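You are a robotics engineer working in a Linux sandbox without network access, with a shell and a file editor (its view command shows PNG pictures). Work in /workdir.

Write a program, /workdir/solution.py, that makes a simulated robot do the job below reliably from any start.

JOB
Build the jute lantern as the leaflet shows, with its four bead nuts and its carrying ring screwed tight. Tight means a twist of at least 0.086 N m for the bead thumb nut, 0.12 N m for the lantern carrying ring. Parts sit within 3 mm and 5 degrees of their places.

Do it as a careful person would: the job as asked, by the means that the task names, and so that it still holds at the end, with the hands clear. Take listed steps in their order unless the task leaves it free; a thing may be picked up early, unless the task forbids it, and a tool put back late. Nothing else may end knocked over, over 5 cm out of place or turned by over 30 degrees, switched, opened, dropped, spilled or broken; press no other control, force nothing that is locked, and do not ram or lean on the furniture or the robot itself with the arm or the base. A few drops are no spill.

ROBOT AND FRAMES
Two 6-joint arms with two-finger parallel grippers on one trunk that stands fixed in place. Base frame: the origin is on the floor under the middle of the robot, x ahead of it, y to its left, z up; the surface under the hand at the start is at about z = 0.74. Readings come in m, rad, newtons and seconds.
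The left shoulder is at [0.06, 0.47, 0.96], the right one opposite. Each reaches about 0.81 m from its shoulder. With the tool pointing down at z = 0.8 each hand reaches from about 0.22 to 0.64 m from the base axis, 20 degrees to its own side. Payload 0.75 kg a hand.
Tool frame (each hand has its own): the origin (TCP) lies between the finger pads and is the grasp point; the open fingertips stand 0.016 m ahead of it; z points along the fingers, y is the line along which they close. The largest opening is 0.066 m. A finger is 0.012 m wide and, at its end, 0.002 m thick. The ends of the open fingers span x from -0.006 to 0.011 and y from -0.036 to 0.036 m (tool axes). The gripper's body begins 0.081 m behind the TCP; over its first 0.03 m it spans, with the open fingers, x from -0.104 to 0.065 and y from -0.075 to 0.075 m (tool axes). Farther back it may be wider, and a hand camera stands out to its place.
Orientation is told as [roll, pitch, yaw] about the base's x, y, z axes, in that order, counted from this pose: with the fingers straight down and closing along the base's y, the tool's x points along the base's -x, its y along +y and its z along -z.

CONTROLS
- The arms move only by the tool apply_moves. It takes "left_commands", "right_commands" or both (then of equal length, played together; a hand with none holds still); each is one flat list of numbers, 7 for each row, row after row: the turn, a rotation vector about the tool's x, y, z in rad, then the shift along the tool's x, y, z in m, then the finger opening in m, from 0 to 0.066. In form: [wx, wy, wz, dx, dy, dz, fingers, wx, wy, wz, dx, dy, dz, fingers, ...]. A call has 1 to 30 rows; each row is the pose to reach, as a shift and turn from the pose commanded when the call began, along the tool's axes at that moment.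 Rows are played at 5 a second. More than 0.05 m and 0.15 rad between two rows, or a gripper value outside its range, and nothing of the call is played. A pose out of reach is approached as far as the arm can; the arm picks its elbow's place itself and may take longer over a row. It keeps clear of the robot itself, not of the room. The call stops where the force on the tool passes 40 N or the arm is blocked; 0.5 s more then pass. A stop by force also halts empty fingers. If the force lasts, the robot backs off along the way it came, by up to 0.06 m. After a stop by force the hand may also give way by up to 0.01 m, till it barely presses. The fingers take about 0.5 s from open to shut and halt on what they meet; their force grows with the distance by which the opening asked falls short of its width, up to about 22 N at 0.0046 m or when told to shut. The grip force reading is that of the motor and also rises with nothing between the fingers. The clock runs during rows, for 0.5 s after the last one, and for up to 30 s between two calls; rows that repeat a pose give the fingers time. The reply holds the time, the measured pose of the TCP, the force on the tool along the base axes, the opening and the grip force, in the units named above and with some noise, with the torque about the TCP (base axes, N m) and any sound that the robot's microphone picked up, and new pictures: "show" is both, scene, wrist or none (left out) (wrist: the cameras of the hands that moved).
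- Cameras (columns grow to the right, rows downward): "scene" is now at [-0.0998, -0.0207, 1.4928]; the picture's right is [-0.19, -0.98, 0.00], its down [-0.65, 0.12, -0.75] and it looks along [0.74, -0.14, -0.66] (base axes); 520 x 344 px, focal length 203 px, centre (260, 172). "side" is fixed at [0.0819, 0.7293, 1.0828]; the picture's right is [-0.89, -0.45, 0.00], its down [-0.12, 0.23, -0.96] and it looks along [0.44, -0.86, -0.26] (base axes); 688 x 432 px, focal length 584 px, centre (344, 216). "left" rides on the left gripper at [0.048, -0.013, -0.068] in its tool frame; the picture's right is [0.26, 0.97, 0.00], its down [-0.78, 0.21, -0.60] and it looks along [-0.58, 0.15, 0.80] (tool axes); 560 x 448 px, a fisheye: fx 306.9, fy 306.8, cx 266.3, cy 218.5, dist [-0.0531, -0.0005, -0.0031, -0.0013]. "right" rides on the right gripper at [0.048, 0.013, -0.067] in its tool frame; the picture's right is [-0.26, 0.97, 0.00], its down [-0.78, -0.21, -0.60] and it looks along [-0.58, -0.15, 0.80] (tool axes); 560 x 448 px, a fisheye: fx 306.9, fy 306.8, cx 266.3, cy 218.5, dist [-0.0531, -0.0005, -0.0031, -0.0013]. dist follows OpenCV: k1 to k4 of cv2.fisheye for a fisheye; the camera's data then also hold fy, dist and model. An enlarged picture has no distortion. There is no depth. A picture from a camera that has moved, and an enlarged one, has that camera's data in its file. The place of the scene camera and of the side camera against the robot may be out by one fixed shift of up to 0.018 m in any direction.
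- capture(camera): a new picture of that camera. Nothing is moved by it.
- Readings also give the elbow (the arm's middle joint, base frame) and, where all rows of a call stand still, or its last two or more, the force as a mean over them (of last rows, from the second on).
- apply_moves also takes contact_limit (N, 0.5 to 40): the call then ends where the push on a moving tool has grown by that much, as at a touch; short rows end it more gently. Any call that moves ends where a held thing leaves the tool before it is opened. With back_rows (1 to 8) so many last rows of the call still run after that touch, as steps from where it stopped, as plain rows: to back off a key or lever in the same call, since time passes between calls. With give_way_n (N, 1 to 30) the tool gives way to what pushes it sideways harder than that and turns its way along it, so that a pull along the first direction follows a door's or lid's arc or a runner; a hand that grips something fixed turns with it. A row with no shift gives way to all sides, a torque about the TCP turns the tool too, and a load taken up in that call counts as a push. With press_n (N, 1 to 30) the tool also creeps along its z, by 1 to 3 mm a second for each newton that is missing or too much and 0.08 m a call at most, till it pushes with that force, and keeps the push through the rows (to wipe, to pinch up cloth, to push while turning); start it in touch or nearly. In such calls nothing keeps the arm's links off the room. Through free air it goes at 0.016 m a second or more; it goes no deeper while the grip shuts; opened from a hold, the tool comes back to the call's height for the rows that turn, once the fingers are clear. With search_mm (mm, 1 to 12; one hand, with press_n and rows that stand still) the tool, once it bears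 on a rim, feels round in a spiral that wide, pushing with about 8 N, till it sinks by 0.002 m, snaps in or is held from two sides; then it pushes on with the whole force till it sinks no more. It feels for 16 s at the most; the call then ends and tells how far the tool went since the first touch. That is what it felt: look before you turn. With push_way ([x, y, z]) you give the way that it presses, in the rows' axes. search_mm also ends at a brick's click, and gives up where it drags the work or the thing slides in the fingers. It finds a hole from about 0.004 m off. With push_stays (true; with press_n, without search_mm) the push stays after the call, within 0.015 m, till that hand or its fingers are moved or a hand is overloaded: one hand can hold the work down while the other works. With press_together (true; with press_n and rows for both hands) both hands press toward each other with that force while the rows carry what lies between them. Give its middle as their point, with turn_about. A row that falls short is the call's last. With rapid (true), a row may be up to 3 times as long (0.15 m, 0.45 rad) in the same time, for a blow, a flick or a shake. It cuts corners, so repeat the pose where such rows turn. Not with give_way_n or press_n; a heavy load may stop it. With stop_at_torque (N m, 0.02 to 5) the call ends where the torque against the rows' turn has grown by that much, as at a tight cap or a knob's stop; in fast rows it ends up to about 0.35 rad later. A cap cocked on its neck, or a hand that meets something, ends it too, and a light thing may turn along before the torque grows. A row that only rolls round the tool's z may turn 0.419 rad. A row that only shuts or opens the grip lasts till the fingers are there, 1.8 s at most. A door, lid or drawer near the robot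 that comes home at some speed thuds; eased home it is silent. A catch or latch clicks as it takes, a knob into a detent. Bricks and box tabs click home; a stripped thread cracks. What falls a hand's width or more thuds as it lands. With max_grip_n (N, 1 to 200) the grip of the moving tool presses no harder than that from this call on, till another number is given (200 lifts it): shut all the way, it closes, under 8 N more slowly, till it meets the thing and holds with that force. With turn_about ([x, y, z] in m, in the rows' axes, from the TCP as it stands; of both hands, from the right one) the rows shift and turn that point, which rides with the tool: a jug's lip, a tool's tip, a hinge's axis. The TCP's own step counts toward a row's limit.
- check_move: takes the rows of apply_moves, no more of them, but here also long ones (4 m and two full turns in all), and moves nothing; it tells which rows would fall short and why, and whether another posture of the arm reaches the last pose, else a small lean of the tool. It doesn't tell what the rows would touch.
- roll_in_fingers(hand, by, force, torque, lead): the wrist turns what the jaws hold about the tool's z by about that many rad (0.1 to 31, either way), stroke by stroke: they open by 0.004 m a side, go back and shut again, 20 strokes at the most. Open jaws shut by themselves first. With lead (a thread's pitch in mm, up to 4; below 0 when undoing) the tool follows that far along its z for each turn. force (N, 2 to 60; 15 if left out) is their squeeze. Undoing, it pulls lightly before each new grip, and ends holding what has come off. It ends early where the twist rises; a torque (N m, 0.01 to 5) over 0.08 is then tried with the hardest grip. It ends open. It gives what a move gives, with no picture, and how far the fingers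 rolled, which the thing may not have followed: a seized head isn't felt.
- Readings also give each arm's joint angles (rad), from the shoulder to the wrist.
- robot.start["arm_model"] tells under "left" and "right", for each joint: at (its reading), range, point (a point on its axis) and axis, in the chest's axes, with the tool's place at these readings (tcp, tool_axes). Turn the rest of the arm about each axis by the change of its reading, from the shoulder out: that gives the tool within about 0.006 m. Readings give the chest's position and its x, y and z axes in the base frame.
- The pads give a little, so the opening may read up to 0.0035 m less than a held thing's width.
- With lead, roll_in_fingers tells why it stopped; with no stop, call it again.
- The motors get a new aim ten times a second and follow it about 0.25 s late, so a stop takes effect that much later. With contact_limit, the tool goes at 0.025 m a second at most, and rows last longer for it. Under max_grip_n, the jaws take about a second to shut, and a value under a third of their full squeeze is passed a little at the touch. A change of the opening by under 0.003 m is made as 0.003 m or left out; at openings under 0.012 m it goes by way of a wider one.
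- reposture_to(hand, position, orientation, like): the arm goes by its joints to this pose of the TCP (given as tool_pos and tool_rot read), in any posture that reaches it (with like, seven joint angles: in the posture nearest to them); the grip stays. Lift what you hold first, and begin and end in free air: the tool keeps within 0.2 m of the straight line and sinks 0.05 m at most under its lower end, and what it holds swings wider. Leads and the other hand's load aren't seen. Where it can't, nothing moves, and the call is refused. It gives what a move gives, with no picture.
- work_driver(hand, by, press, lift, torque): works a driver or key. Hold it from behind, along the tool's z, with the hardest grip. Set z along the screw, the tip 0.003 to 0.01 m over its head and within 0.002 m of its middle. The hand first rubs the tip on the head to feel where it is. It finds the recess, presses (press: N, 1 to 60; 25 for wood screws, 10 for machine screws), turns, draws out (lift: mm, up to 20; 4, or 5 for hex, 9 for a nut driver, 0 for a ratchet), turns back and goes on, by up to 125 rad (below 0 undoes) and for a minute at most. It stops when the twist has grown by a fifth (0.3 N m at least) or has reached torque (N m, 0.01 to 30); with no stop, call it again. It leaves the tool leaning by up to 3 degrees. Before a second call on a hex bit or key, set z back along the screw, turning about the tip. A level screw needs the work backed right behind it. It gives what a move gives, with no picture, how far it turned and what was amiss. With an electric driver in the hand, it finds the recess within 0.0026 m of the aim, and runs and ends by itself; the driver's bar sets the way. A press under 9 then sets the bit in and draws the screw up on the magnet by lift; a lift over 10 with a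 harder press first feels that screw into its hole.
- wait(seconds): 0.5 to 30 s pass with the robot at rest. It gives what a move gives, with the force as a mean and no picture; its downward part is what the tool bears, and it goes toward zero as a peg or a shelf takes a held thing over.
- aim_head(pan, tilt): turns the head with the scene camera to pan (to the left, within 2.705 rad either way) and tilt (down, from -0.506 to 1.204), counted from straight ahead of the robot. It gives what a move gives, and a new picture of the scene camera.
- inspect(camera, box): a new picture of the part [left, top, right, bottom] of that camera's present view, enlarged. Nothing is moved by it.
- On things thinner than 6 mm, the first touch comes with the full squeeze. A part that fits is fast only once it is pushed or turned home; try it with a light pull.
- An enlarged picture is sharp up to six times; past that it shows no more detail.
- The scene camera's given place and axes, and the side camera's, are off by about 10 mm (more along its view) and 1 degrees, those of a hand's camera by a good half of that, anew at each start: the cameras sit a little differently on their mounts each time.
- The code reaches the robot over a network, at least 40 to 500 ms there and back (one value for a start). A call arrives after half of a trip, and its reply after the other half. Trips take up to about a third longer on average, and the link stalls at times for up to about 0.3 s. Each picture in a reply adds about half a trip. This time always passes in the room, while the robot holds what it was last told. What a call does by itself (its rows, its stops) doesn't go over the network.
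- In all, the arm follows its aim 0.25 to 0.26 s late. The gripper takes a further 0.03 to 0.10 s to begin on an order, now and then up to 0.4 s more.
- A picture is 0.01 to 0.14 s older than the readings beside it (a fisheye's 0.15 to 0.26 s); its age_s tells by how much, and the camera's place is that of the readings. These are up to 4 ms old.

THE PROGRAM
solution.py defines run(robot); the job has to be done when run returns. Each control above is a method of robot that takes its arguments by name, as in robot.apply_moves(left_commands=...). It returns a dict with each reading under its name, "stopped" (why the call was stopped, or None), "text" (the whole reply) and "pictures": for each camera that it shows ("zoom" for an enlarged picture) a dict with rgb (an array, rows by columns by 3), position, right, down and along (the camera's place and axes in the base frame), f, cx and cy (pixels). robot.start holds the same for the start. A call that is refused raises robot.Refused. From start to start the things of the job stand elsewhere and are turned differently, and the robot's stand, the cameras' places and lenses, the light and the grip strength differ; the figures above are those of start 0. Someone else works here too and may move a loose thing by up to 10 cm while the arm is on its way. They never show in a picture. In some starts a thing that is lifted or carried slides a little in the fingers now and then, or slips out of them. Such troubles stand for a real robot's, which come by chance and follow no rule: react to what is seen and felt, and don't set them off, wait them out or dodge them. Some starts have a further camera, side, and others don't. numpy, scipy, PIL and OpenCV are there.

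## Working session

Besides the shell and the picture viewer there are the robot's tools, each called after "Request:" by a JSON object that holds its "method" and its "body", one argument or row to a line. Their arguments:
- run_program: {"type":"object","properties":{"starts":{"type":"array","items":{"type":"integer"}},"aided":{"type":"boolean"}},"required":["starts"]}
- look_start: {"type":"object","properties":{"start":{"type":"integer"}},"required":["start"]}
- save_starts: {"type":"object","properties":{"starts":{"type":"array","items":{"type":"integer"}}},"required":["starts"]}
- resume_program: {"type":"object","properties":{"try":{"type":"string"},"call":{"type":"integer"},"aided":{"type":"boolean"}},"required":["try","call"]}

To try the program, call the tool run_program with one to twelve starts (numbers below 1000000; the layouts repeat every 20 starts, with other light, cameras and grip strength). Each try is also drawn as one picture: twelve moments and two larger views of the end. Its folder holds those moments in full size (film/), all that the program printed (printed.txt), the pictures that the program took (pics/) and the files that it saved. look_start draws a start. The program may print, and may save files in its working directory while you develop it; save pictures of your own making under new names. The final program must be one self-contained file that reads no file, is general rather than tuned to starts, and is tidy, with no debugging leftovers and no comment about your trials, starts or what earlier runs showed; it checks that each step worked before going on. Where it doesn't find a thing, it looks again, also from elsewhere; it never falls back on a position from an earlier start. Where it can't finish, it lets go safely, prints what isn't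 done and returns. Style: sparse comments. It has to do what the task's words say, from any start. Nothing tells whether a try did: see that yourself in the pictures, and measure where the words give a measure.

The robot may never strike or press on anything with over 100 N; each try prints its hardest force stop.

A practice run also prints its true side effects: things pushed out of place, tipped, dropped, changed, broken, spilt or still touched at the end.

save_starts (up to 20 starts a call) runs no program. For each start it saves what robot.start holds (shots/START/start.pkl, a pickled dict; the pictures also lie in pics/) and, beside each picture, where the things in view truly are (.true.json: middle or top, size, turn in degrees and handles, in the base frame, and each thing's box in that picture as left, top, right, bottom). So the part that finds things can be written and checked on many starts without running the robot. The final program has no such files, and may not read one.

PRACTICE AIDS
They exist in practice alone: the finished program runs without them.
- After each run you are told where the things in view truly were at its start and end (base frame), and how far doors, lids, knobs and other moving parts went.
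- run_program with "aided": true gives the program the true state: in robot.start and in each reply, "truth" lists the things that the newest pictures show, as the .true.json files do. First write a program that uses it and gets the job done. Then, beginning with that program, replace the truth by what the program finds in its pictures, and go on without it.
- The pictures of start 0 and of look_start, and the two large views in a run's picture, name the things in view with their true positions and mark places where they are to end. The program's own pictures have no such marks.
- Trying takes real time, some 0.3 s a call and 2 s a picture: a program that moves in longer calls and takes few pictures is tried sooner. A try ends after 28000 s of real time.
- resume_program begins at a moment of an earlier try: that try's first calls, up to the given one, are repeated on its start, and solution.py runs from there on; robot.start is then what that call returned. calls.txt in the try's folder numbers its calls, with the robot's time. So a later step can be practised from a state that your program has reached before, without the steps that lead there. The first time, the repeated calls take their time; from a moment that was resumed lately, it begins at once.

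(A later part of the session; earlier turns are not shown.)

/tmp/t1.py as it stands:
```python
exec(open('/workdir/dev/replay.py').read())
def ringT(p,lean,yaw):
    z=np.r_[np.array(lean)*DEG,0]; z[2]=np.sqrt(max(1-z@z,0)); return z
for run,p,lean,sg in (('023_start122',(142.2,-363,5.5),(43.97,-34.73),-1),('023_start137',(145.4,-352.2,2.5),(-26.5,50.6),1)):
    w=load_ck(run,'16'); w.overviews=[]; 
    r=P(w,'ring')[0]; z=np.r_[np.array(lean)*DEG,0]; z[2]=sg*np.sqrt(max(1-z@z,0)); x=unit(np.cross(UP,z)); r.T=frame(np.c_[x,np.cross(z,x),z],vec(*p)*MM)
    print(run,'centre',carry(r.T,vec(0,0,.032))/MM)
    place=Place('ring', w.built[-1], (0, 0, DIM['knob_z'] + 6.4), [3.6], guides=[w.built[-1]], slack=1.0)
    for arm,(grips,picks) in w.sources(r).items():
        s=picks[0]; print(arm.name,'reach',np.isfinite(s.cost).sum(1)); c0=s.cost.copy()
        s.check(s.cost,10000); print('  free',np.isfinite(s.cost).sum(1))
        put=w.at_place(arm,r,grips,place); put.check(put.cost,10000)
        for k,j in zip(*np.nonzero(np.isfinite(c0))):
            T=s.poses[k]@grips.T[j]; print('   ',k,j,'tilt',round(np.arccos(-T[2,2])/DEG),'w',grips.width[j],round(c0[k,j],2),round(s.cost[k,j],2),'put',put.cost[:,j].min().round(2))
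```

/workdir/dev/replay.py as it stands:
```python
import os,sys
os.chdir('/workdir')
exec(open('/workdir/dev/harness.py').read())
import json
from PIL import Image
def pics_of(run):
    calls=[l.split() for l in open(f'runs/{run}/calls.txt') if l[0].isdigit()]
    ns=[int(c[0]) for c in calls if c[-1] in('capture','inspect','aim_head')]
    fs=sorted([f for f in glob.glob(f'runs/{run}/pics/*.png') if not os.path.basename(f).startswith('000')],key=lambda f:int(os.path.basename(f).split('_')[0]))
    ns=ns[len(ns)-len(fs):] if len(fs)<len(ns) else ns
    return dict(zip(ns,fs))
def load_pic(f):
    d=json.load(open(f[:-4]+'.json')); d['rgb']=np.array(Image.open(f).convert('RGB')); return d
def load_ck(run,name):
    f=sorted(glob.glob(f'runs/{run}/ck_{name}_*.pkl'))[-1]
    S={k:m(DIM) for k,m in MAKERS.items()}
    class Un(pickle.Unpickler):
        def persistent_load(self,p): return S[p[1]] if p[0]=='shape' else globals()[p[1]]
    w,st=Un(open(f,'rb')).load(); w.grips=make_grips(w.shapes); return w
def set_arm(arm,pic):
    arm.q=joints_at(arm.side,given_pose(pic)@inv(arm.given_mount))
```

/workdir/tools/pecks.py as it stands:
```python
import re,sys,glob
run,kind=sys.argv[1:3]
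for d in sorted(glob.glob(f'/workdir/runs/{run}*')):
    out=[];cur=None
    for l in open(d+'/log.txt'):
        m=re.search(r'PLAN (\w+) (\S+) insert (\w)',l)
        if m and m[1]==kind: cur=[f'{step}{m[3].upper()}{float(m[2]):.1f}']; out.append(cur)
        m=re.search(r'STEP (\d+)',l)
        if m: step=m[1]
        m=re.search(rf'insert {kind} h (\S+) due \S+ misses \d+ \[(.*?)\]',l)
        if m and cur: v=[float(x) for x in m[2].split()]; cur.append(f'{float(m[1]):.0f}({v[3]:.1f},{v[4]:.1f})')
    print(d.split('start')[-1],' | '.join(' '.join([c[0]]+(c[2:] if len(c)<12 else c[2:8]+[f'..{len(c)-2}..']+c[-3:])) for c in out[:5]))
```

```bash
cd /workdir && cat src/b_shapes.py
```

```text
# ---------------------------------------------------------------- shapes (given in mm)

# Log brightness, red-green and yellow-blue of each surface, and how far its hue may stray.
COLOURS = dict(unknown=(0, 0, 0, 9), mat=(-0.45, -0.5, -0.27, 0.22), table=(-0.4, 0.29, 0.29, 0.18),
               wood=(0.1, 0.14, 0.4, 0.2), burnt=(-0.9, 0.2, 0.35, 0.3), walnut=(-0.7, 0.26, 0.18, 0.22),
               hollow=(-1.5, 0.15, 0.12, 0.3), pocket=(-0.3, 0.16, 0.46, 0.22), paper=(0.0, 0.03, 0.2, 0.45),
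               jute=(-0.05, 0.16, 0.27, 0.22), red=(-0.6, 0.95, 0.5, 0.4), brass=(-0.3, 0.1, 0.7, 0.5),
               wax=(0.4, 0.02, 0.08, 0.2), steel=(0, 0, 0, 9), robot=(-1.3, 0.0, 0.0, 0.2), bore=(-2.0, 0.6, 0.35, 0.7),
               cord=(-0.35, 0.26, 0.38, 0.22))
PAINT = {name: i for i, name in enumerate(COLOURS)}
PALETTE = np.array(list(COLOURS.values()), float)


def packed(low, high, radius):
    """Spheres (x, y, z, r) that line a box."""
    inset = np.minimum(0.7 * radius, (vec(*high) - low) / 2)
    axes = [np.linspace(a, b, int(np.ceil((b - a) / (1.3 * radius))) + 1) for a, b in zip(low + inset, high - inset)]
    return vec(*[(*p, radius) for p in itertools.product(*axes) if any(x in (a[0], a[-1]) for x, a in zip(p, axes))])


class Shape:
    """Convex solids, for hiding and for clearance, and the outline samples that pictures are matched to."""

    def __init__(self, step=1.5):
        self.step = step
        self.solids, self.rows, self.bead, self.rim_only = [], [], None, False

    def solid(self, corners, paint, side=None, hard=True):
        corners = np.array(corners, float) * MM
        planes = np.unique(ConvexHull(corners).equations.round(7), axis=0)
        paints = np.where(np.abs(planes[:, 2]) < 0.3, PAINT[side or paint], PAINT[paint])
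        middle = (corners.min(0) + corners.max(0)) / 2
        self.solids.append((planes, paints, middle, norm(corners - middle, axis=1).max(), hard, corners))

    def block(self, low, high, paint, side=None, edges=True, hard=True, R=EYE):
        corners = np.array(list(itertools.product(*zip(low, high))), float) @ R.T
        self.solid(corners, paint, side, hard)
        for i, j in itertools.combinations(range(8), 2):
            if edges and i ^ j in (1, 2, 4):
                self.line(corners[i], corners[j])

    def drum(self, radius, low, high, paint, centre=(0, 0), top=None, sides=20, hard=True, side=None):
        ring = circle(sides) * (1 + 1 / np.cos(np.pi / sides)) / 2
        self.solid(np.r_[ring * radius + [*centre, low], ring * (top or radius) + [*centre, high]], paint, side, hard)

    def samples(self, points, tangents, length, radius, weight):
        for r in ([radius, -radius] if radius else [0]):
            n = len(points)
            self.rows.append(np.c_[points * MM, tangents, np.full((n, 3), [length * MM, r * MM, weight])])

    def line(self, a, b, radius=0.0, weight=1.0, trim=0.8):
        a, b = vec(*a), vec(*b)
        length = norm(b - a)
        n = max(int(length / self.step + 0.013), 2)
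        t = (trim + (np.arange(n)[:, None] + 0.5) / n * (length - 2 * trim)) / length
        self.samples(a + (b - a) * t, np.tile((b - a) / length, (n, 1)), length / n, radius, weight)

    def loop(self, corners, z, **kw):
        for a, b in zip(corners, corners[1:] + corners[:1]):
            self.line((*a, z), (*b, z), **kw)

    def square(self, half, z, centre=(0, 0), **kw):
        self.loop([(centre[0] + i * half, centre[1] + j * half) for i, j in ((1, 1), (-1, 1), (-1, -1), (1, -1))], z, **kw)

    def round(self, radius, centre, tube=0.0, weight=1.0, R=EYE):
        n = max(int(LAP * radius / self.step), 16)
        ring = circle(n)
        self.samples(ring * radius @ R.T + centre, np.cross(UP, ring) @ R.T, LAP * radius / n, tube, weight)

    def finish(self, middle=None):
        self.rows = np.concatenate(self.rows) if self.rows else np.zeros((0, 9))
        self.rank = np.arange(len(self.rows)) * 0.618034 % 1
        self.corners = np.concatenate([s[5] for s in self.solids])
        self.middle = (self.corners.min(0) + self.corners.max(0)) / 2 if middle is None else middle * MM
        self.radius = norm(self.corners - self.middle, axis=1).max()
        self.width = np.abs(self.corners[:, :2]).max()
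        self.spheres = packed(self.corners.min(0) / MM, self.corners.max(0) / MM, max(self.radius / MM / 8, 5)) * MM
        return self

    def squashed(self, way, factor):
        """A copy that is pressed together along this way."""
        A, shape = EYE + (factor - 1) * np.outer(way, way), copy.copy(self)
        shape.rows, shape.solids = np.c_[self.rows[:, :3] @ A, unit(self.rows[:, 3:6] @ A), self.rows[:, 6:]], []
        for planes, paints, middle, radius, hard, corners in self.solids:
            planes = np.c_[planes[:, :3] @ np.linalg.inv(A), planes[:, 3]]
            shape.solids.append((planes / norm(planes[:, :3], axis=1, keepdims=True), paints, middle @ A, radius, hard, corners @ A))
        return shape

    def outline(self, eye):
        """Points, tangents, lengths, weights and ranks of the edges as seen from eye (the shape's own axes)."""
        points, tangents, radius = self.rows[:, :3].copy(), self.rows[:, 3:6], self.rows[:, 7:8]
        ray = eye - points
        ray -= tangents * np.sum(ray * tangents, 1, keepdims=True)
        sine = np.minimum(np.abs(radius) / np.maximum(norm(ray, axis=1, keepdims=True), 1e-6), 1)
        points += unit(ray) * sine * np.abs(radius) + np.cross(tangents, unit(ray)) * np.sqrt(1 - sine ** 2) * radius
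        out = [points, tangents, self.rows[:, 6], self.rows[:, 8], self.rank]
        if self.rim_only:
            planes = self.solids[0][0]
            touches = np.abs(points @ planes[:, :3].T + planes[:, 3]) < 0.02 * MM
            facing = planes[:, :3] @ eye + planes[:, 3] > 0
            out[3] = out[3] * (np.any(touches & facing, 1) & np.any(touches & ~facing, 1))
        if self.bead:
            view = unit(eye)
            ring = circle(48) @ shortest_turn(UP, view).T
            sine = min(9 * MM / norm(eye), 1)
            extra = [self.bead(ring * np.sqrt(1 - sine ** 2) + view * sine) * MM, np.cross(view, ring),
                     np.full(48, 1.3 * MM), np.ones(48), np.arange(48) * 0.618034 % 1]
            out = [np.concatenate(pair) for pair in zip(out, extra)]
        return out


CORNERS = [(1, 1), (-1, 1), (-1, -1), (1, -1)]
DIM = dict(rod=46.0, rod_r=2.35, rod_top=141.0, thread=122.0, base=61.8, deck=18.0, pocket=10.3, recess=25.6,
           cr_out=72.0, cr_in=63.0, cr_h=10.0, cr_l=39.0, cr_m=8.0, mat_x0=-190.0, mat_x1=129.0, mat_y=389.5, mat_t=9.0,
           st_l=48.0, st_w=11.1, st_h=16.0,
           post=10.0, post_h=106.0, groove=3.0, groove_in=5.7, bore=2.9,
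           pan_w=39.5, pan_t=2.5, pan_h=98.0, pan_f=8.8, plate=61.9, plate_t=8.0, window=31.6, hole=3.0,
           roof=65.6, eave=30.0, eave_lo=26.3, peak=13.5, peak_z=55.5, band0=55.5, band1=49.0, knob=15.0, knob_z=67.0,
           stud=2.9, stud_z=77.0, plug=31.0,
           sock=25.0, sock_in=21.0, sock_h=18.0, sock_floor=3.0, wax=19.0, wax_h=39.0,
           bead=10.65, bead_h=7.65, bead_n=3.5, bead_hole=2.95, ring=15.9, ring_t=3.9, ring_z=32.0, hub=12.0, hub_h=12.0)
# The stands, pegs and strips that are fixed to the mat.
HOLDERS = dict(panel=[(x, y, 2) for x in (-20, 80) for y in (-335, 335)], post=[(-130, y, 0) for y in (-200, -135, 135, 200)],
               plate=[(35, 190, 8)])


def make_bench(d):
    s = Shape(step=4)
    s.block((-230, -600, -40), (330, 600, -d['mat_t']), 'table', edges=False)
    s.block((d['mat_x0'], -d['mat_y'], -d['mat_t']), (d['mat_x1'], d['mat_y'], 0), 'mat', edges=False)
    outline = [(d['mat_x0'], -d['mat_y']), (d['mat_x1'], -d['mat_y']), (d['mat_x1'], d['mat_y']), (d['mat_x0'], d['mat_y'])]
    s.loop(outline, 0, weight=0.7)
    s.step = 2
    for x, y, _ in HOLDERS['panel']:
        s.block((x - d['st_w'], y - d['st_l'], 0), (x + d['st_w'], y + d['st_l'], d['st_h']), 'wood', edges=False)
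        for z in (0, d['st_h']):
            s.loop([(x + i * d['st_w'], y + j * d['st_l']) for i, j in CORNERS], z, trim=3)
    for x, y, _ in HOLDERS['post']:
        s.drum(2, 0, 23, 'wood', (x, y), sides=6)
    for x, y, z in HOLDERS['plate']:
        for side in (y - 46.5, y + 46.5):
            s.block((x - 30, side - 4, 0), (x + 30, side + 4, z), 'wood', edges=False)
    s.step = 1.5
    for k in range(4):
        for low, high in ((-d['cr_m'], d['cr_m']), (d['cr_l'], d['cr_out']), (-d['cr_out'], -d['cr_l'])):
            s.block((d['cr_in'], low, 0), (d['cr_out'], high, d['cr_h']), 'wood', R=rot_z(k * np.pi / 2))
    return s.finish()


def make_base(d):
    s = Shape()
    half, deck, w = d['base'], d['deck'], d['pocket']
    s.block((-half, -half, 0), (half, half, deck), 'wood', 'burnt', edges=False)
    s.square(half, deck, trim=5)
    s.square(half, 0, trim=5, weight=0.5)
    s.drum(d['recess'], deck - 1, deck + 0.02, 'pocket', hard=False)
    s.round(d['recess'], (0, 0, deck))
    for x, y in np.array(CORNERS) * d['rod']:
        s.block((x - w, y - w, deck - 1), (x + w, y + w, deck + 0.02), 'pocket', edges=False, hard=False)
        s.square(w, deck, (x, y))
        s.drum(d['rod_r'], deck, d['rod_top'], 'steel', (x, y), sides=10)
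        s.line((x, y, deck), (x, y, d['thread']), d['rod_r'], weight=0.5)
        s.line((x, y, d['thread']), (x, y, d['rod_top']), d['rod_r'])
        s.round(2.0, (x, y, d['rod_top'] - 0.5))
    return s.finish()


def make_post(d):
    """Grooves face its +x and +y."""
    s = Shape()
    w, h, g, deep = d['post'], d['post_h'], d['groove'], d['groove_in']
    s.block((-w, -w, 0), (w, w, h), 'walnut', edges=False)
    s.block((deep, -g, -0.02), (w + 0.02, g, h + 0.02), 'hollow', edges=False, hard=False)
    s.block((-g, deep, -0.02), (g, w + 0.02, h + 0.02), 'hollow', edges=False, hard=False)
    s.drum(d['bore'], -0.02, h + 0.02, 'hollow', sides=12, hard=False)
    section = [(-w, -w), (w, -w), (w, -g), (deep, -g), (deep, g), (w, g), (w, w), (g, w), (g, deep), (-g, deep), (-g, w), (-w, w)]
    for z in (0, h):
        s.loop(section, z, weight=1.5, trim=0.5)
        s.round(d['bore'], (0, 0, z))
    for x, y in section:
        if max(abs(x), abs(y)) == w:
            s.line((x, y, 0), (x, y, h), weight=1.0 if abs(x) == abs(y) else 0.5)
    return s.finish()


def make_panel(d):
    """Stands on its origin and faces along x."""
    s = Shape()
    t, w, h, f = d['pan_t'], d['pan_w'], d['pan_h'], d['pan_f']
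    s.block((-t, -w, 0), (t, w, h), 'wood')
    s.block((-t - 0.02, f - w, f), (t + 0.02, w - f, h - f), 'paper', edges=False, hard=False)
    for x in (-t, t):
        field = [(x, f - w, f), (x, w - f, f), (x, w - f, h - f), (x, f - w, h - f)]
        for a, b in zip(field, field[1:] + field[:1]):
            s.line(a, b, weight=0.4)
    return s.finish()


def make_plate(d):
    s = Shape()
    w, t, gap = d['plate'], d['plate_t'], d['window']
    for k, (i, j) in enumerate(CORNERS):
        s.block((gap, -w, 0), (w, w, t), 'wood', 'burnt', edges=False, R=rot_z(k * np.pi / 2))
        s.drum(d['hole'], -0.02, t + 0.02, 'hollow', (i * d['rod'], j * d['rod']), sides=12, hard=False)
        for z in (0, t):
            s.round(d['hole'], (i * d['rod'], j * d['rod'], z))
    for z in (0, t):
        s.square(w, z, trim=5)
        s.square(gap, z)
    return s.finish()


def make_roof(d):
    s = Shape()

    def level(half):
        z = d['eave'] + (d['peak_z'] - d['eave']) * (d['roof'] - half) / (d['roof'] - d['peak'])
        return [(i * half, j * half, z) for i, j in CORNERS]

    s.solid(level(d['roof']) + level(d['peak']) + [(x, y, d['eave_lo']) for x, y, _ in level(d['roof'])], 'jute')
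    s.solid([(x, y, z + 0.05) for x, y, z in level(d['band0']) + level(d['band1'])], 'red', hard=False)
    s.block((-d['plug'], -d['plug'], 0), (d['plug'], d['plug'], d['eave_lo']), 'unknown', edges=False)
    s.square(d['roof'], d['eave'], trim=3)
    s.square(d['roof'], d['eave_lo'], trim=3, weight=0.6)
    for half in (d['band0'], d['band1']):
        s.square(half, level(half)[0][2], trim=3, weight=0.6)
    s.drum(d['knob'], d['peak_z'], d['knob_z'], 'walnut')
    s.line((0, 0, d['peak_z']), (0, 0, d['knob_z']), d['knob'], weight=1.5)
    s.round(d['knob'], (0, 0, d['knob_z']), weight=1.5)
    s.round(d['knob'], (0, 0, d['peak_z']))
    s.drum(d['stud'], d['knob_z'], d['stud_z'], 'brass', sides=12)
    s.line((0, 0, d['knob_z']), (0, 0, d['stud_z']), d['stud'], weight=1.5)
    return s.finish()


def make_socket(d):
    s = Shape()
    s.drum(d['sock'], 0, d['sock_h'], 'brass', sides=28, side='steel', hard=False)
    s.drum(d['sock_in'], 0.1, d['sock_floor'], 'steel', sides=12)
    spokes = circle(16)
    for k in range(16):
        s.solid([spokes[j] * r + UP * z for j in (k - 1, k) for r in (d['sock_in'] + 0.2, d['sock'] - 0.2)
                 for z in (0.1, d['sock_h'] - 0.1)], 'steel')
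    s.drum(d['sock_in'], 1, d['sock_h'] + 0.02, 'steel', sides=28, hard=False)
    s.line((0, 0, 0), (0, 0, d['sock_h']), d['sock'])
    for radius, z in ((d['sock'], 0), (d['sock'], d['sock_h']), (d['sock_in'], d['sock_h'])):
        s.round(radius, (0, 0, z))
    return s.finish()


def make_candle(d):
    s = Shape()
    s.drum(d['wax'], 0, d['wax_h'], 'wax', sides=24)
    s.drum(3.5, d['wax_h'], 57, 'brass', top=1.5, sides=8)
    s.line((0, 0, 0), (0, 0, d['wax_h']), d['wax'])
    for z in (0, d['wax_h']):
        s.round(d['wax'], (0, 0, z))
    return s.finish()


def make_nut(d):
    """Its origin is its middle."""
    s = Shape(step=1)
    axes, power = vec(d['bead'], d['bead_h']), d['bead_n'] / (d['bead_n'] - 1)

    def farthest(ways):
        scaled = np.c_[norm(ways[:, :2], axis=1), np.abs(ways[:, 2])] * axes
        r, z = (axes * (scaled / norm(scaled, power, axis=1, keepdims=True)) ** (power - 1)).T
        return np.c_[unit(ways[:, :2]) * r[:, None], z * np.sign(ways[:, 2])]

    s.bead = farthest
    s.solid(s.bead(np.concatenate([circle(12, k / 2) * np.cos(a) + UP * np.sin(a)
                                   for k, a in enumerate(np.linspace(-1.45, 1.45, 7))])), 'red')
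    s.drum(d['bead_hole'], -d['bead_h'], d['bead_h'], 'bore', sides=10, hard=False)
    for z in (-d['bead_h'], d['bead_h']):
        s.round(d['bead_hole'], (0, 0, z), weight=1.5)
    return s.finish()


def make_ring(d):
    """Stands on its hub; the loop lies in its x-z plane."""
    s = Shape()
    s.drum(d['hub'], 0, d['hub_h'], 'walnut')
    s.line((0, 0, 0), (0, 0, d['hub_h']), d['hub'], weight=1.5)
    for z in (0, d['hub_h']):
        s.round(d['hub'], (0, 0, z), weight=1.5)
    R, centre = rot_x(np.pi / 2), vec(0, 0, d['ring_z'])
    s.round(d['ring'], centre, d['ring_t'], weight=0.7, R=R)
    spokes, section = circle(12) @ R.T, circle(6) * d['ring_t'] * 1.08
    rims = [centre + np.outer(d['ring'] + section[:, 0], spoke) + np.outer(section[:, 1], R[:, 2]) for spoke in spokes]
    for k in range(12):
        s.solid(np.r_[rims[k - 1], rims[k]], 'cord')
    return s.finish(centre)


MAKERS = dict(bench=make_bench, base=make_base, socket=make_socket, candle=make_candle, post=make_post,
              panel=make_panel, plate=make_plate, nut=make_nut, roof=make_roof, ring=make_ring)


def make_leaflet():
    """The room that the leaning leaflet takes up behind the middle of its lower edge."""
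    s = Shape()
    s.solid([(x, y, z) for y in (-222, 222) for x, z in ((-10, -9), (220, -9), (220, 250), (65, 250))], 'unknown')
    return s.finish()


FINGER_BOXES = [((-27, 5, -58), (27, 28, -34)), ((-20, 5, -73), (20, 28, -58))]


def palm_boxes(side):
    return [((-22, -75, -97), (22, 75, -70), 9), ((-40, -25, -125), (22, 25, -97), 11),
            ((22, side * 14.5 - 11, -100), (65, side * 14.5 + 11, -80), 8), ((44, side * 14.5 - 10, -80), (64, side * 14.5 + 10, -66), 6),
            ((-107, -24, -129), (-40, 24, -81), 14), ((-28, -28, -220), (28, 28, -125), 22)]


def finger_section(back, side):
    x0, x1, y0, y1 = -1.05 - 0.347 * back, 8.8 + 0.204 * back, 0.095 * back, 1.6 + 0.436 * back
    return vec(*[(x, side * y, 16 - back) for x, y in ((x0, y0), (x1, y0), (x1, y1), (x0, y1))])


def make_finger(side):
    """Its origin is where the tool point lies when the fingers are shut."""
    s = Shape()
    s.rim_only = True
    tip = finger_section(0, side)
    s.solid(np.r_[tip, finger_section(50, side)], 'robot')
    for k in range(4):
        s.line(tip[k], finger_section(36, side)[k], trim=0.01)
        s.line(tip[k], tip[k - 1], trim=0.2)
    for low, high in FINGER_BOXES:
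        s.block(vec(*low) * [1, side, 1], vec(*high) * [1, side, 1], 'robot', edges=False)
    return s.finish()


def make_blocks(boxes):
    s = Shape()
    for low, high, *_ in boxes:
        s.block(low, high, 'robot', edges=False)
    return s.finish()


def hand_spheres(side):
    """Rows of x, y, z, radius and how the sphere follows the opening."""
    rows = [np.insert(packed(*box) + [0, 0, 0, 2], 4, 0, 1) for box in palm_boxes(side)]
    for way in (1, -1):
        for back in (0, 2.5, 5, 8, 11, 14, 18, 22, 26, 31, 37, 43, 50):
            corners = finger_section(back, way)
            points = np.r_[corners, (corners[[0, 2]] + corners[[1, 3]]) / 2]
            rows.append(np.c_[points, np.full((6, 2), [0.02 * back, way * 500])])
        rows += [np.insert(packed(*box, 8) * [1, way, 1, 1], 4, way * 500, 1) for box in FINGER_BOXES]
    return np.concatenate(rows) * MM


def clearance(spheres, things, cap):
    """For each set of spheres, its least distance from the things, up to cap."""
    x, y, z, r = np.ascontiguousarray(spheres.reshape(-1, 4).T)
    gaps, reach = np.full(len(x), cap), r + cap
    bottom = z - reach
    for thing in things:
        corners = carry(thing.T, thing.shape.corners)
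        low, high = corners.min(0), corners.max(0)
        some = np.flatnonzero(bottom < high[2])
        for k, values in ((1, y), (0, x)):
            some = some[np.abs(values[some] - (low[k] + high[k]) / 2) < (high[k] - low[k]) / 2 + reach[some]]
        if not len(some):
            continue
        local = (np.c_[x[some], y[some], z[some]] - thing.p) @ thing.T[:3, :3]
        for planes, _, middle, radius, hard, _ in thing.shape.solids:
            if hard:
                few = np.flatnonzero(np.sum((local - middle) ** 2, 1) < (radius + reach[some]) ** 2)
                outside = (planes[:, :3] @ local[few].T + planes[:, 3:]).max(0) - r[some[few]]
                gaps[some[few]] = np.minimum(gaps[some[few]], outside)
    return gaps.reshape(spheres.shape[:-1]).min(-1)
```

```bash
cd /workdir && cat src/i_find.py && cat dev/mock.py
```

```text
# ---------------------------------------------------------------- finding things

class Finder(Worker):
    def __init__(self, robot):
        super().__init__(robot)
        self.surveys, self.overviews, self.last_seen = [], [], {}

    def find_kit(self):
        """Finds the teal mat in the head camera and measures the base on it."""
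        for pan in (0, 0.5, -0.5, 1.0, -1.0):
            picture = self.robot.aim_head(pan=pan, tilt=0.86)['pictures']['scene']
            kit = mat_pose(picture)
            if kit is None:
                continue
            middle = kit[:3, 3] - picture['position']
            picture = self.robot.aim_head(pan=float(np.arctan2(middle[1], middle[0])), tilt=0.86)['pictures']['scene']
            if self.settle_on(picture, mat_pose(picture)):
                return
        raise Trouble('the mat with the kit is nowhere in sight')

    def settle_on(self, picture, kit):
        if kit is None:
            return False
        self.stand_at(inv(kit))
        camera = Body('scene', inv(kit) @ given_pose(picture), cov=spread(0.6, 0.6, 9, 9))
        self.lock_on(View(picture, camera))
        self.head.saw(camera)
        self.look([self.head], spots=[(vec(0, y, 0.03), 0.13) for y in (-0.28, 0, 0.28)])
        self.stand_at(self.head.pose.T @ inv(given_pose(picture)))
        return self.quality > 0.4

    def overview(self):
        self.look([self.head], spots=[(vec(-0.06, y, 0.02), 0.23) for y in (-0.24, 0.24)])
        return self.views

    def find_leaflet(self, views):
        """Finds the leaflet's white lower edge on the table behind the mat."""
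        best = 0.5
        for yaw in np.arange(-16, 17) * DEG:
            points = np.c_[tuple(grid(np.arange(0.13, 0.27, 0.003), np.arange(-0.35, 0.35, 0.005), [-9 * MM]))] @ rot_z(yaw).T
            white = 0
            for view in views:
                tone = tones(view.sample(points))
                white = np.maximum(white, (tone[:, 0] > -0.6) & (np.abs(tone[:, 1:]).max(1) < 0.15))
            white = white.reshape(-1, 140).astype(np.float32)
            edge = cv2.blur(white[3:] * (1 - white[:-3]), (85, 1), borderType=cv2.BORDER_CONSTANT)
            if edge.max() > best:
                best, self.leaflet.T = edge.max(), at(*points[140 * 3 + edge.argmax(), :2], 0, yaw)

    def loose(self, kind=None):
        held = [arm.held for arm in self.arms]
        return [part for part in self.parts if part not in self.built + held and kind in (None, part.name)]

    def missing(self):
        return [kind for kind, count in KIT.items() if sum(part.name == kind for part in self.parts) < count]

    def survey(self, eye, views):
        """Forgets the loose parts that the views show gone or show better, and takes in the missing ones that they show."""
        self.surveys = [Survey(view, self.bench, self.things()[1:]) for view in views]
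        for part in self.loose():
            others = [thing for thing in self.things()[1:] if thing is not part]
            shown, filled = max(survey.match(part, survey.open(others))[2:] for survey in self.surveys)
            if shown > 0.5 and (filled < 0.5 or part.shown < min(shown - 0.1, 0.7)):
                note('GONE', part.name, part.p / MM, shown, filled)
                self.forget(part)
        for kind in self.missing():
            while kind in self.missing() and self.discover(kind, eye):
                pass

    def scan(self):
        for arm in self.arms:
            self.park(arm)
        self.survey(self.head, self.overview())
        self.overviews = self.surveys

    def forget(self, part):
        self.parts.remove(part)
        self.last_seen[part.name] = part.p

    def discover(self, kind, eye):
        shape, things = self.shapes[kind], self.things()[1:]
        spots = [([(survey.match(Body(kind, T, shape), survey.open(things))[0], T)], survey)
                 for holder in HOLDERS.get(kind, []) for T in [at(*vec(*holder) * MM)] for survey in self.surveys]
        if max([poses[0][0] for poses, _ in spots], default=0) < 0.45:
            spots += [(poses, survey) for survey in self.surveys for poses in survey.search(kind, shape, things)]
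        least = 0.45 if kind == 'ring' else 0.36
        for poses, survey in sorted(spots, key=lambda spot: -max(map(first, spot[0])))[:3]:
            trials = [Body(kind, T, shape) for rating, T in poses if rating > max(least, 0.7 * max(map(first, poses)))]
            if not trials:
                break
            views = eye.close_up(survey.view.camera, *self.spot(trials[0])) or [survey.view]
            share, part = max([(self.study(trial, views, 3), trial) for trial in trials], key=first)
            rating, _, part.shown, _ = survey.match(part, survey.open(things))
            note('FOUND', kind, share, rating, part.shown, pose_text(part.T))
            if share > 0.45 and rating > least:
                if kind == 'panel':
                    part.label = 'rosette' if self.redness(part, views[0]) > 0.1 else 'lattice'
                self.parts.append(part)
                return True
        return False

    def peer(self, point, radius, skip=()):
        """Surveys the surroundings of the point from above with a hand's camera; returns each camera's closest view."""
        for arm in sorted(self.arms, key=lambda arm: norm(arm.frames(HOME)[0][:3, 3] - point)):
            self.park(self.other(arm))
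            q = self.viewpoint(arm, point, radius, lambda heading, rise, far: 2 * (rise - 1.15) ** 2 + 3 * far, skip, near=0.19)
            if q is not None:
                self.travel(arm, q, OPEN)
                self.look([arm, self.head], spots=[(point, 1.6 * radius)])
                self.survey(arm, self.views[:1])
                return list({view.camera: view for view in self.views}.values())
        return []

    def hunt(self, wanted):
        """Looks into what the head camera cannot see, until wanted() is true."""
        points = np.c_[tuple(grid(np.arange(-0.21, 0.22, 0.02), np.arange(-0.48, 0.49, 0.02), [0.01]))]
        unseen = clearance(np.c_[points, 0 * points[:, 0]][:, None], self.things()[1:], 0.02) > 0.01
        off_mat = norm(points - np.clip(points, (-0.19, -0.39, 0), (0.13, 0.39, 1)), axis=1)
        hope = np.exp(-off_mat / 0.04) + sum(2 * np.exp(-norm(points - p, axis=1) / 0.07) for p in self.last_seen.values())
        nearby = np.exp(-np.sum((points[:, None] - points) ** 2, -1) / 0.04 ** 2)
        for _ in range(14):
            for survey in self.surveys:
                unseen &= ~survey.bare(points, self.things()[1:])
            if wanted() or not unseen.any():
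                break
            k = np.argmax(nearby @ (unseen * hope) * unseen)
            unseen &= nearby[k] < 0.5
            note('HUNT', points[k] / MM, self.missing())
            self.peer(points[k], 0.03)

    def examine(self, part):
        """Finds the part anew from close by, and returns it as two cameras see it."""
        middle = carry(part.T, part.shape.middle)
        if part.name not in HOLDERS:
            part.shown = 0
        views = self.peer(middle, part.shape.radius, [part])
        for part in self.loose(part.name):
            if norm(carry(part.T, part.shape.middle) - middle) < max(part.shape.radius, 0.015):
                if views:
                    self.study(part, views, 3)
                note('EXAMINED', part.name, pose_text(part.T))
                return part
        raise Trouble(f'the {part.name} is not where it was')

    def study(self, part, views, doubt):
        """Tries the ways in which the part may be turned and keeps the one that the views bear out best."""
        things, shape = [thing for thing in self.things() if thing is not part], part.shape
        middle, ray = carry(part.T, shape.middle), unit(part.p - views[0].camera.p)
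        uneven = np.ptp(ground(1.4 * carry(part.T, shape.corners) - 0.4 * middle)) > 0 and (ground(middle) < 0 or part.name in ('ring', 'nut'))
        level = lean_of(part.T) < 0.1 and not uneven and part.name != 'nut'
        surveys = [Survey(view, self.bench, things[1:] + [part]) for view in views if part.name == 'ring']
        trials = []
        for aspect in ASPECTS.get(part.name, [EYE]):
            R = part.T[:3, :3] @ aspect
            rise = carry(resting(shape, R, middle) - resting(shape, part.T[:3, :3], middle), shape.middle)[2]
            trial = Body(part.name, frame(R, middle - R @ shape.middle + ray * rise / min(ray[2], -0.3)), shape)
            trial.cov = spread(1 if level else 12 if uneven or part.name == 'nut' else 3, 8, doubt, 0.7)
            trial.cov[3:, 3:] += np.outer(ray, ray) * ((7 if uneven else 0.5) * MM) ** 2
            share, _ = fit(views, things + [trial], [trial], [trial], starts=32, rounds=5, spacing=4)[trial]
            looks = [survey.match(trial, survey.open(things[1:]))[0] for survey in surveys] or [hollows_shown(view, trial, things) for view in views]
            afloat = abs(trial.p[2] - resting(shape, trial.T[:3, :3], middle)[2, 3]) * (part.name == 'nut' and not uneven)
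            trials.append((share + 0.7 * np.mean(looks) - afloat / (20 * MM), share, trial))
        _, share, best = max(trials, key=first)
        part.T, part.cov = best.T, best.cov
        return share

    def redness(self, part, view):
        points = np.c_[tuple(grid([0], np.linspace(-20, 20, 15), np.linspace(30, 70, 15)))] * MM
        return np.mean(tones(view.sample(carry(part.T, points)))[:, 1] > 0.55)


def hollows_shown(view, part, things):
    """How well the dark spots on the part agree with its holes and grooves (a correlation)."""
    corners = view.project(carry(part.T, part.shape.corners))
    pixels = np.c_[tuple(grid(*np.linspace(corners.min(0), corners.max(0), 80).T))]
    _, owner, paint, rise = cast(view.camera.p, view.rays(pixels), [part] + things)
    own = (owner == 0) & view.lens.shows(pixels) & ((rise > 0.7) | (part.name != 'post'))
    hollow = np.isin(paint[own], [PAINT['hollow'], PAINT['bore']])
    if not 3 < hollow.sum() < len(hollow):
        return 0
    dark = -tones(cv2.remap(view.rgb, pixels[None, own].astype(np.float32), None, cv2.INTER_LINEAR))[0, :, 0]
    return np.corrcoef(hollow, np.maximum(dark, np.median(dark)))[0, 1]


def mat_pose(picture):
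    """The kit's frame in the robot's, roughly, from the teal that the picture shows at the height of the table."""
    view = View(picture, Body('scene', given_pose(picture)))
    tone = tones(view.level(1))
    teal = (tone[..., 1] < -0.17) & (tone[..., 2] < -0.03)
    points = view.on_level(np.argwhere(teal)[:, ::-1], 0.75)
    cells = ((points[:, :2] + 1) / 0.01).astype(int)
    near = np.all((cells >= 0) & (cells < 200), axis=1)
    plan = np.zeros((200, 200), np.uint8)
    plan[tuple(cells[near].T)] = 1
    _, labels = cv2.connectedComponents(cv2.dilate(cv2.morphologyEx(plan, cv2.MORPH_OPEN, np.ones((2, 2))), np.ones((7, 7))))
    labels = labels[tuple(cells[near].T)]
    if np.count_nonzero(labels) < 500:
        return None
    points = points[near][labels == np.bincount(labels[labels > 0]).argmax()]
    yaws = np.arange(-45, 45, 0.5) * DEG
    ends = np.percentile(points @ rot_z(yaws), [0.2, 99.8], axis=1)
    k = np.prod((ends[1] - ends[0])[:, :2], axis=1).argmin()
    return frame(rot_z(yaws[k])) @ at(*(ends[:, k].mean(0) - vec(DIM['mat_x0'] + DIM['mat_x1'], 0, 0) * MM / 2))
"""Kinematic dry run of the whole job: python3 dev/mock.py [-v] [-kinds] layouts"""
exec(open('/workdir/dev/harness.py').read())
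VERB='-v' in sys.argv
RINGS={1:(-140,-374,-7,-51),5:(-63,-352,-13,-54),6:(-188,-287,49,-27),7:(-145,-289,-31,-46),8:(-69,-411,-9,56),11:(128,-436,-3,57),13:(-71,-278,-13,-54),14:(39,-359,-2,56),15:(-112,-392,-57,-3),9:(30,-345,-2,56)}
OUT=[]
def note(*a):
    if VERB and a[0] not in('insert','shut','   turn','STROKE','grip'): log(*a)
    if a[0]=='PLAN': OUT.append(f'{a[3]and a[3][:3]}{a[4]and a[4][0].upper()}{a[2]:.1f}')
    if a[0]=='TROUBLE': OUT.append(f'!!{a[1]}')
    if a[0]=='ARC': OUT.append(f'arc{a[2][0].upper()}{a[4]-a[5]:.0f}@{a[3]:.0f}')
state=lambda *a:''
class Fake:
    class Refused(Exception): pass
    def __init__(s,n): s.start=pickle.load(open(f'/workdir/shots/{n%20}/start.pkl','rb')); s.T={}; s.gap=dict(left=OPEN,right=OPEN); s.low=1
    def reply(s,stopped=None):
        r=dict(stopped=stopped)
        for k,T in s.T.items(): r.update({k+'_tool_pos':T[:3,3],k+'_tool_rot':Rotation.from_matrix(T[:3,:3]@TOOL_DOWN).as_euler('xyz'),k+'_finger_gap':s.gap[k],k+'_moment':[0,0,0]})
        return r
    def reposture_to(s,hand,position,orientation,like):
        s.T[hand]=frame(Rotation.from_euler('xyz',orientation).as_matrix()@TOOL_DOWN,position); return s.reply()
    def apply_moves(s,left_commands=None,right_commands=None,**o):
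        k='left' if left_commands else 'right'; rows=np.reshape(left_commands or right_commands,(-1,7)); arm=[a for a in s.w.arms if a.name==k][0]
        assert len(rows)<=30 and rows[:,6].min()>=0 and rows[:,6].max()<=OPEN+1e-9
        P=s.T[k]@frame(turn(rows[:,:3]),rows[:,3:6]); STATE['t']+=.2*len(rows)+.9; STATE['calls']+=1
        if 'stop_at_torque' in o and s.place.turned>6: return s.reply('stopped; now the measured')
        s.T[k]=P[-1]; s.gap[k]=max(rows[-1,6],arm.hold.width-MM if arm.hold else 0)
        q=joints_at(arm.side,P); skip=[p for p in s.w.parts if arm.hold and norm(carry(p.T,p.shape.middle)-arm.hand()[:3,3])<.07 and p.name==s.place.kind]
        s.low=min(s.low,clearance(arm.hull(q,np.maximum(rows[:,6],s.gap[k])),s.w.obstacles(arm,skip),.01).min())
        return s.reply()
Arm.trail=lambda self,q,way:np.zeros(6)
def look(self,eyes,subjects=(),*a,**k):
    STATE['t']+=1.5; self.quality=1; return [(1,100)]*len(subjects)
Cell.look=look
Finder.scan=lambda self:[self.park(a) for a in self.arms]
Finder.survey=lambda *a:None
def examine(self,part):
    self.views=[]; self.peer(*self.spot(part),[part]); return part
Finder.examine=examine
_insert=Worker.insert
def insert(self,arm,place,goal):
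    part=arm.held; _insert(self,arm,place,goal); part.T=place.T@place.turn_of(part); arm.take(part)
Worker.insert=insert
Survey.bare=lambda s,p,t:np.ones(len(p),bool)
def setup(n):
    R=Fake(n); w=Builder(R); R.w=w; w.stand_at(at(*-trueB(n))); w.parts=true_parts(w,n); w.overviews=[Survey.__new__(Survey)]
    for p in w.parts:
        if p.name!='panel': p.label=None
    x,y,a,b=RINGS.get(n%20) or list(RINGS.values())[n%10]; Rr=rot_z(np.arctan2(b,a)+np.pi/2)@RING_LYING; sh=w.shapes['ring']
    w.parts.append(Body('ring',resting(sh,Rr,vec(x,y,0)*MM+Rr@sh.middle),sh))
    if n%20==15: P(w,'candle')[0].T=frame(shortest_turn(UP,unit(vec(56.95,-5.94,0))),vec(154.6,-294.9,9.2)*MM); w.leaflet.T=at(.191,-.033,0,2*DEG)
    for a in w.arms: a.sync(HOME)
    return w,R
if __name__=='__main__':
  only=[a[2:] for a in sys.argv if a.startswith('--')]
  for n in [int(a) for a in sys.argv[1:] if a.isdigit()]:
    w,R=setup(n); t0=time.process_time(); STATE['t']=0; line=[]
    for place in w.places():
        R.place=place; OUT.clear(); R.low=1; t=STATE['t']
        try:
            if only and place.kind not in only: raise Trouble('skip')
            w.persist=lambda step,place:step(place,1)
            w.fit_in(place)
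        except Trouble as e:
            if str(e)!='skip': OUT.append(f'FAIL({e})')
            for a in w.arms:
                a.held=a.hold=None; a.sync(HOME)
            if not w.built or w.built[-1].name!=place.kind or norm(w.built[-1].p-place.T[:3,3])>.02:
                c=w.candidates(place); p=min(c,key=lambda p:norm(p.p-place.T[:3,3])); p.T=shifted(place.T,-UP*THREADS.get(place.kind,[0,0])[1]); w.built.append(p)
        if OUT: line.append(f"{place.kind[:3]}: {' '.join(o for i,o in enumerate(OUT) if not i or o!=OUT[i-1])}"+(f' low{R.low/MM:.1f}' if R.low<.5*MM else '')+(f" {STATE['t']-t:.0f}s" if STATE['t']-t>200 else ''))
    print(n,f"{STATE['t']:.0f}s cpu{time.process_time()-t0:.0f} |",' | '.join(line),flush=True)
```

```bash
cd /workdir && for r in runs/023_start*; do echo $r; grep -h "grip ring\|EXAMINED ring\|PLACED ring" $r/log.txt | cut -c1-170; done; tools/pecks.py 023 ring 2>&1 | tail -30; OPENBLAS_NUM_THREADS=1 python3 /tmp/t1.py | head -40
```

```text
runs/023_start121
[1969 3653s] EXAMINED ring p[-138.35 -373.85   16.93] lean[ -9.21 -50.87] yaw-18.4
[1976 3672s] grip ring 23.20 24.00 [-0.14 -0.   -0.32 -0.32 -0.36  0.2 ]
[2006 3720s] PLACED ring 0.79 0.20 0.30 0.21
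runs/023_start122
[2169 3253s] EXAMINED ring p[ 141.68 -363.06    6.12] lean[ 44.08 -34.56] yaw50.3
[2180 3272s] EXAMINED ring p[ 142.22 -363.07    5.55] lean[ 43.97 -34.73] yaw50.2
[2191 3292s] EXAMINED ring p[ 142.29 -363.      5.43] lean[ 44.08 -34.55] yaw50.5
[2202 3311s] EXAMINED ring p[ 142.31 -363.      5.49] lean[ 44.02 -34.63] yaw50.3
[2213 3331s] EXAMINED ring p[ 142.61 -363.02    5.09] lean[ 44.02 -34.69] yaw50.2
[2224 3351s] EXAMINED ring p[ 142.63 -363.      5.05] lean[ 44.01 -34.67] yaw50.6
runs/023_start123
[1486 2140s] EXAMINED ring p[  13.44 -415.45    3.14] lean[22.3  52.73] yaw158.5
[1495 2155s] grip ring 23.40 24.00 [ 0.58  0.3  -0.15 -0.21 -0.64 -0.43]
[1535 2196s] PLACED ring 0.68 0.48 0.34 0.22
runs/023_start124
[1513 2588s] EXAMINED ring p[-161.34 -272.5    14.75] lean[  0.57 -56.07] yaw0.5
[1522 2609s] grip ring 23.50 24.00 [ 0.   -0.31  0.1   1.99 -0.28 -1.45]
[1552 2651s] PLACED ring 0.75 0.07 0.22 0.57
runs/023_start125
[1629 2900s] EXAMINED ring p[ -62.88 -352.5    15.06] lean[-12.21 -54.07] yaw-15.9
[1638 2922s] grip ring 23.40 24.00 [-0.17 -0.2   0.12  0.29  0.24 -0.52]
[1674 2970s] PLACED ring 0.76 0.10 0.36 0.27
runs/023_start127
[1462 2246s] EXAMINED ring p[-146.51 -287.     14.4 ] lean[-30.5  -47.03] yaw-28.5
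[1472 2263s] grip ring 23.50 24.00 [ 0.12  0.02 -0.22 -1.   -0.02 -0.28]
[1503 2300s] PLACED ring 0.73 0.11 0.26 0.38
runs/023_start128
[1832 3400s] EXAMINED ring p[ -68.83 -411.49    4.15] lean[-10.28  56.35] yaw-170.6
[1841 3420s] grip ring 23.40 24.00 [-0.1  -0.2  -0.06  0.05  0.77 -0.05]
[1869 3463s] PLACED ring 0.75 0.19 0.27 0.25
runs/023_start131
[1503 2335s] EXAMINED ring p[ 127.16 -435.29    2.84] lean[-2.57 57.24] yaw-176.2
[1510 2350s] grip ring 39.10 39.60 [ 0.02 -0.9  -0.35  2.47 -1.73  0.85]
[1538 2388s] PLACED ring 0.77 0.10 0.33 0.33
runs/023_start132
[1872 3010s] EXAMINED ring p[ 172.89 -338.86    5.04] lean[-40.72 -38.84] yaw-47.8
[1883 3028s] grip ring 23.30 24.00 [-0.37  0.31  0.11 -0.93 -0.08 -1.25]
[1900 3057s] EXAMINED ring p[ 174.62 -336.44    5.1 ] lean[-40.68 -38.74] yaw-44.9
[1911 3075s] grip ring 23.30 24.00 [-0.23 -0.41  0.04  2.91 -0.94 -0.62]
[1942 3113s] PLACED ring 0.74 0.08 0.40 0.30
runs/023_start134
[1671 2636s] EXAMINED ring p[  39.85 -359.44   13.59] lean[-2.21 56.03] yaw-175.7
[1680 2652s] grip ring 23.30 24.00 [ 0.3   0.5   0.07  1.02  0.07 -0.31]
[1707 2686s] PLACED ring 0.77 0.17 0.26 0.20
runs/023_start136
[1638 3142s] EXAMINED ring p[-108.43 -346.61   13.62] lean[ 48.35 -28.56] yaw59.5
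[1647 3162s] grip ring 23.50 24.00 [-0.1  -0.32  0.28  0.04  0.28 -0.43]
[1678 3207s] PLACED ring 0.72 0.05 0.17 1.05
runs/023_start137
[1623 2634s] EXAMINED ring p[ 145.3  -352.25    2.45] lean[-26.35  50.69] yaw-131.9
[1634 2655s] EXAMINED ring p[ 145.43 -352.17    2.56] lean[-26.57  50.58] yaw-132.7
[1645 2675s] EXAMINED ring p[ 145.39 -352.17    2.5 ] lean[-26.51  50.61] yaw-132.6
[1656 2695s] EXAMINED ring p[ 145.38 -352.18    2.45] lean[-26.52  50.6 ] yaw-132.7
[1667 2716s] EXAMINED ring p[ 145.41 -352.13    2.59] lean[-26.57  50.58] yaw-132.9
[1678 2737s] EXAMINED ring p[ 145.39 -352.21    2.5 ] lean[-26.5   50.61] yaw-132.5
bash: line 167: tools/pecks.py: Permission denied
023_start122 centre [ 166.76 -382.4    -1.19]
right reach [0 0]
  free [0 0]
left reach [0 0]
  free [0 0]
023_start137 centre [ 130.6  -323.94    5.01]
right reach [21 20]
  free [17 16]
    0 0 tilt 26 w 0.0396 0.24 2.5 put inf
    0 1 tilt 19 w 0.0396 0.14 1.96 put inf
    0 2 tilt 12 w 0.0396 0.1 1.51 put 0.21
    0 3 tilt 5 w 0.0396 0.07 1.15 put 0.13
    0 4 tilt 2 w 0.0396 0.06 0.97 put 0.1
    0 5 tilt 9 w 0.0396 0.05 1.26 put 0.09
    0 6 tilt 16 w 0.0396 0.05 1.63 put 0.07
    0 7 tilt 23 w 0.0396 0.06 2.28 put 0.06
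    0 8 tilt 30 w 0.0396 0.07 3.03 put 0.04
    0 9 tilt 37 w 0.0396 0.09 5.96 put 0.03
    0 10 tilt 44 w 0.0396 0.13 inf put 0.02
    0 11 tilt 51 w 0.0396 0.19 inf put 0.02
    0 12 tilt 58 w 0.0396 0.29 inf put 0.04
    0 13 tilt 65 w 0.0396 0.47 inf put 0.19
    0 33 tilt 26 w 0.024 0.4 8.09 put inf
    0 34 tilt 19 w 0.024 0.22 6.47 put inf
    0 35 tilt 12 w 0.024 0.13 5.05 put 2.8
    0 36 tilt 5 w 0.024 0.09 3.85 put 0.59
    0 37 tilt 2 w 0.024 0.07 3.25 put 0.38
    0 38 tilt 9 w 0.024 0.06 4.28 put 0.25
    0 39 tilt 16 w 0.024 0.06 5.5 put 0.15
    1 20 tilt 58 w 0.0396 0.34 inf put 0.02
    1 21 tilt 51 w 0.0396 0.22 inf put 0.01
    1 22 tilt 44 w 0.0396 0.15 inf put 0.01
    1 23 tilt 37 w 0.0396 0.11 inf put 0.03
    1 24 tilt 30 w 0.0396 0.08 5.11 put 0.04
    1 25 tilt 23 w 0.0396 0.06 3.96 put 0.06
    1 26 tilt 16 w 0.0396 0.06 2.29 put 0.07
    1 27 tilt 9 w 0.0396 0.05 1.27 put 0.08
    1 28 tilt 2 w 0.0396 0.06 0.97 put 0.1
    1 29 tilt 5 w 0.0396 0.07 1.15 put 0.12
    1 30 tilt 12 w 0.0396 0.09 1.51 put 0.61
```

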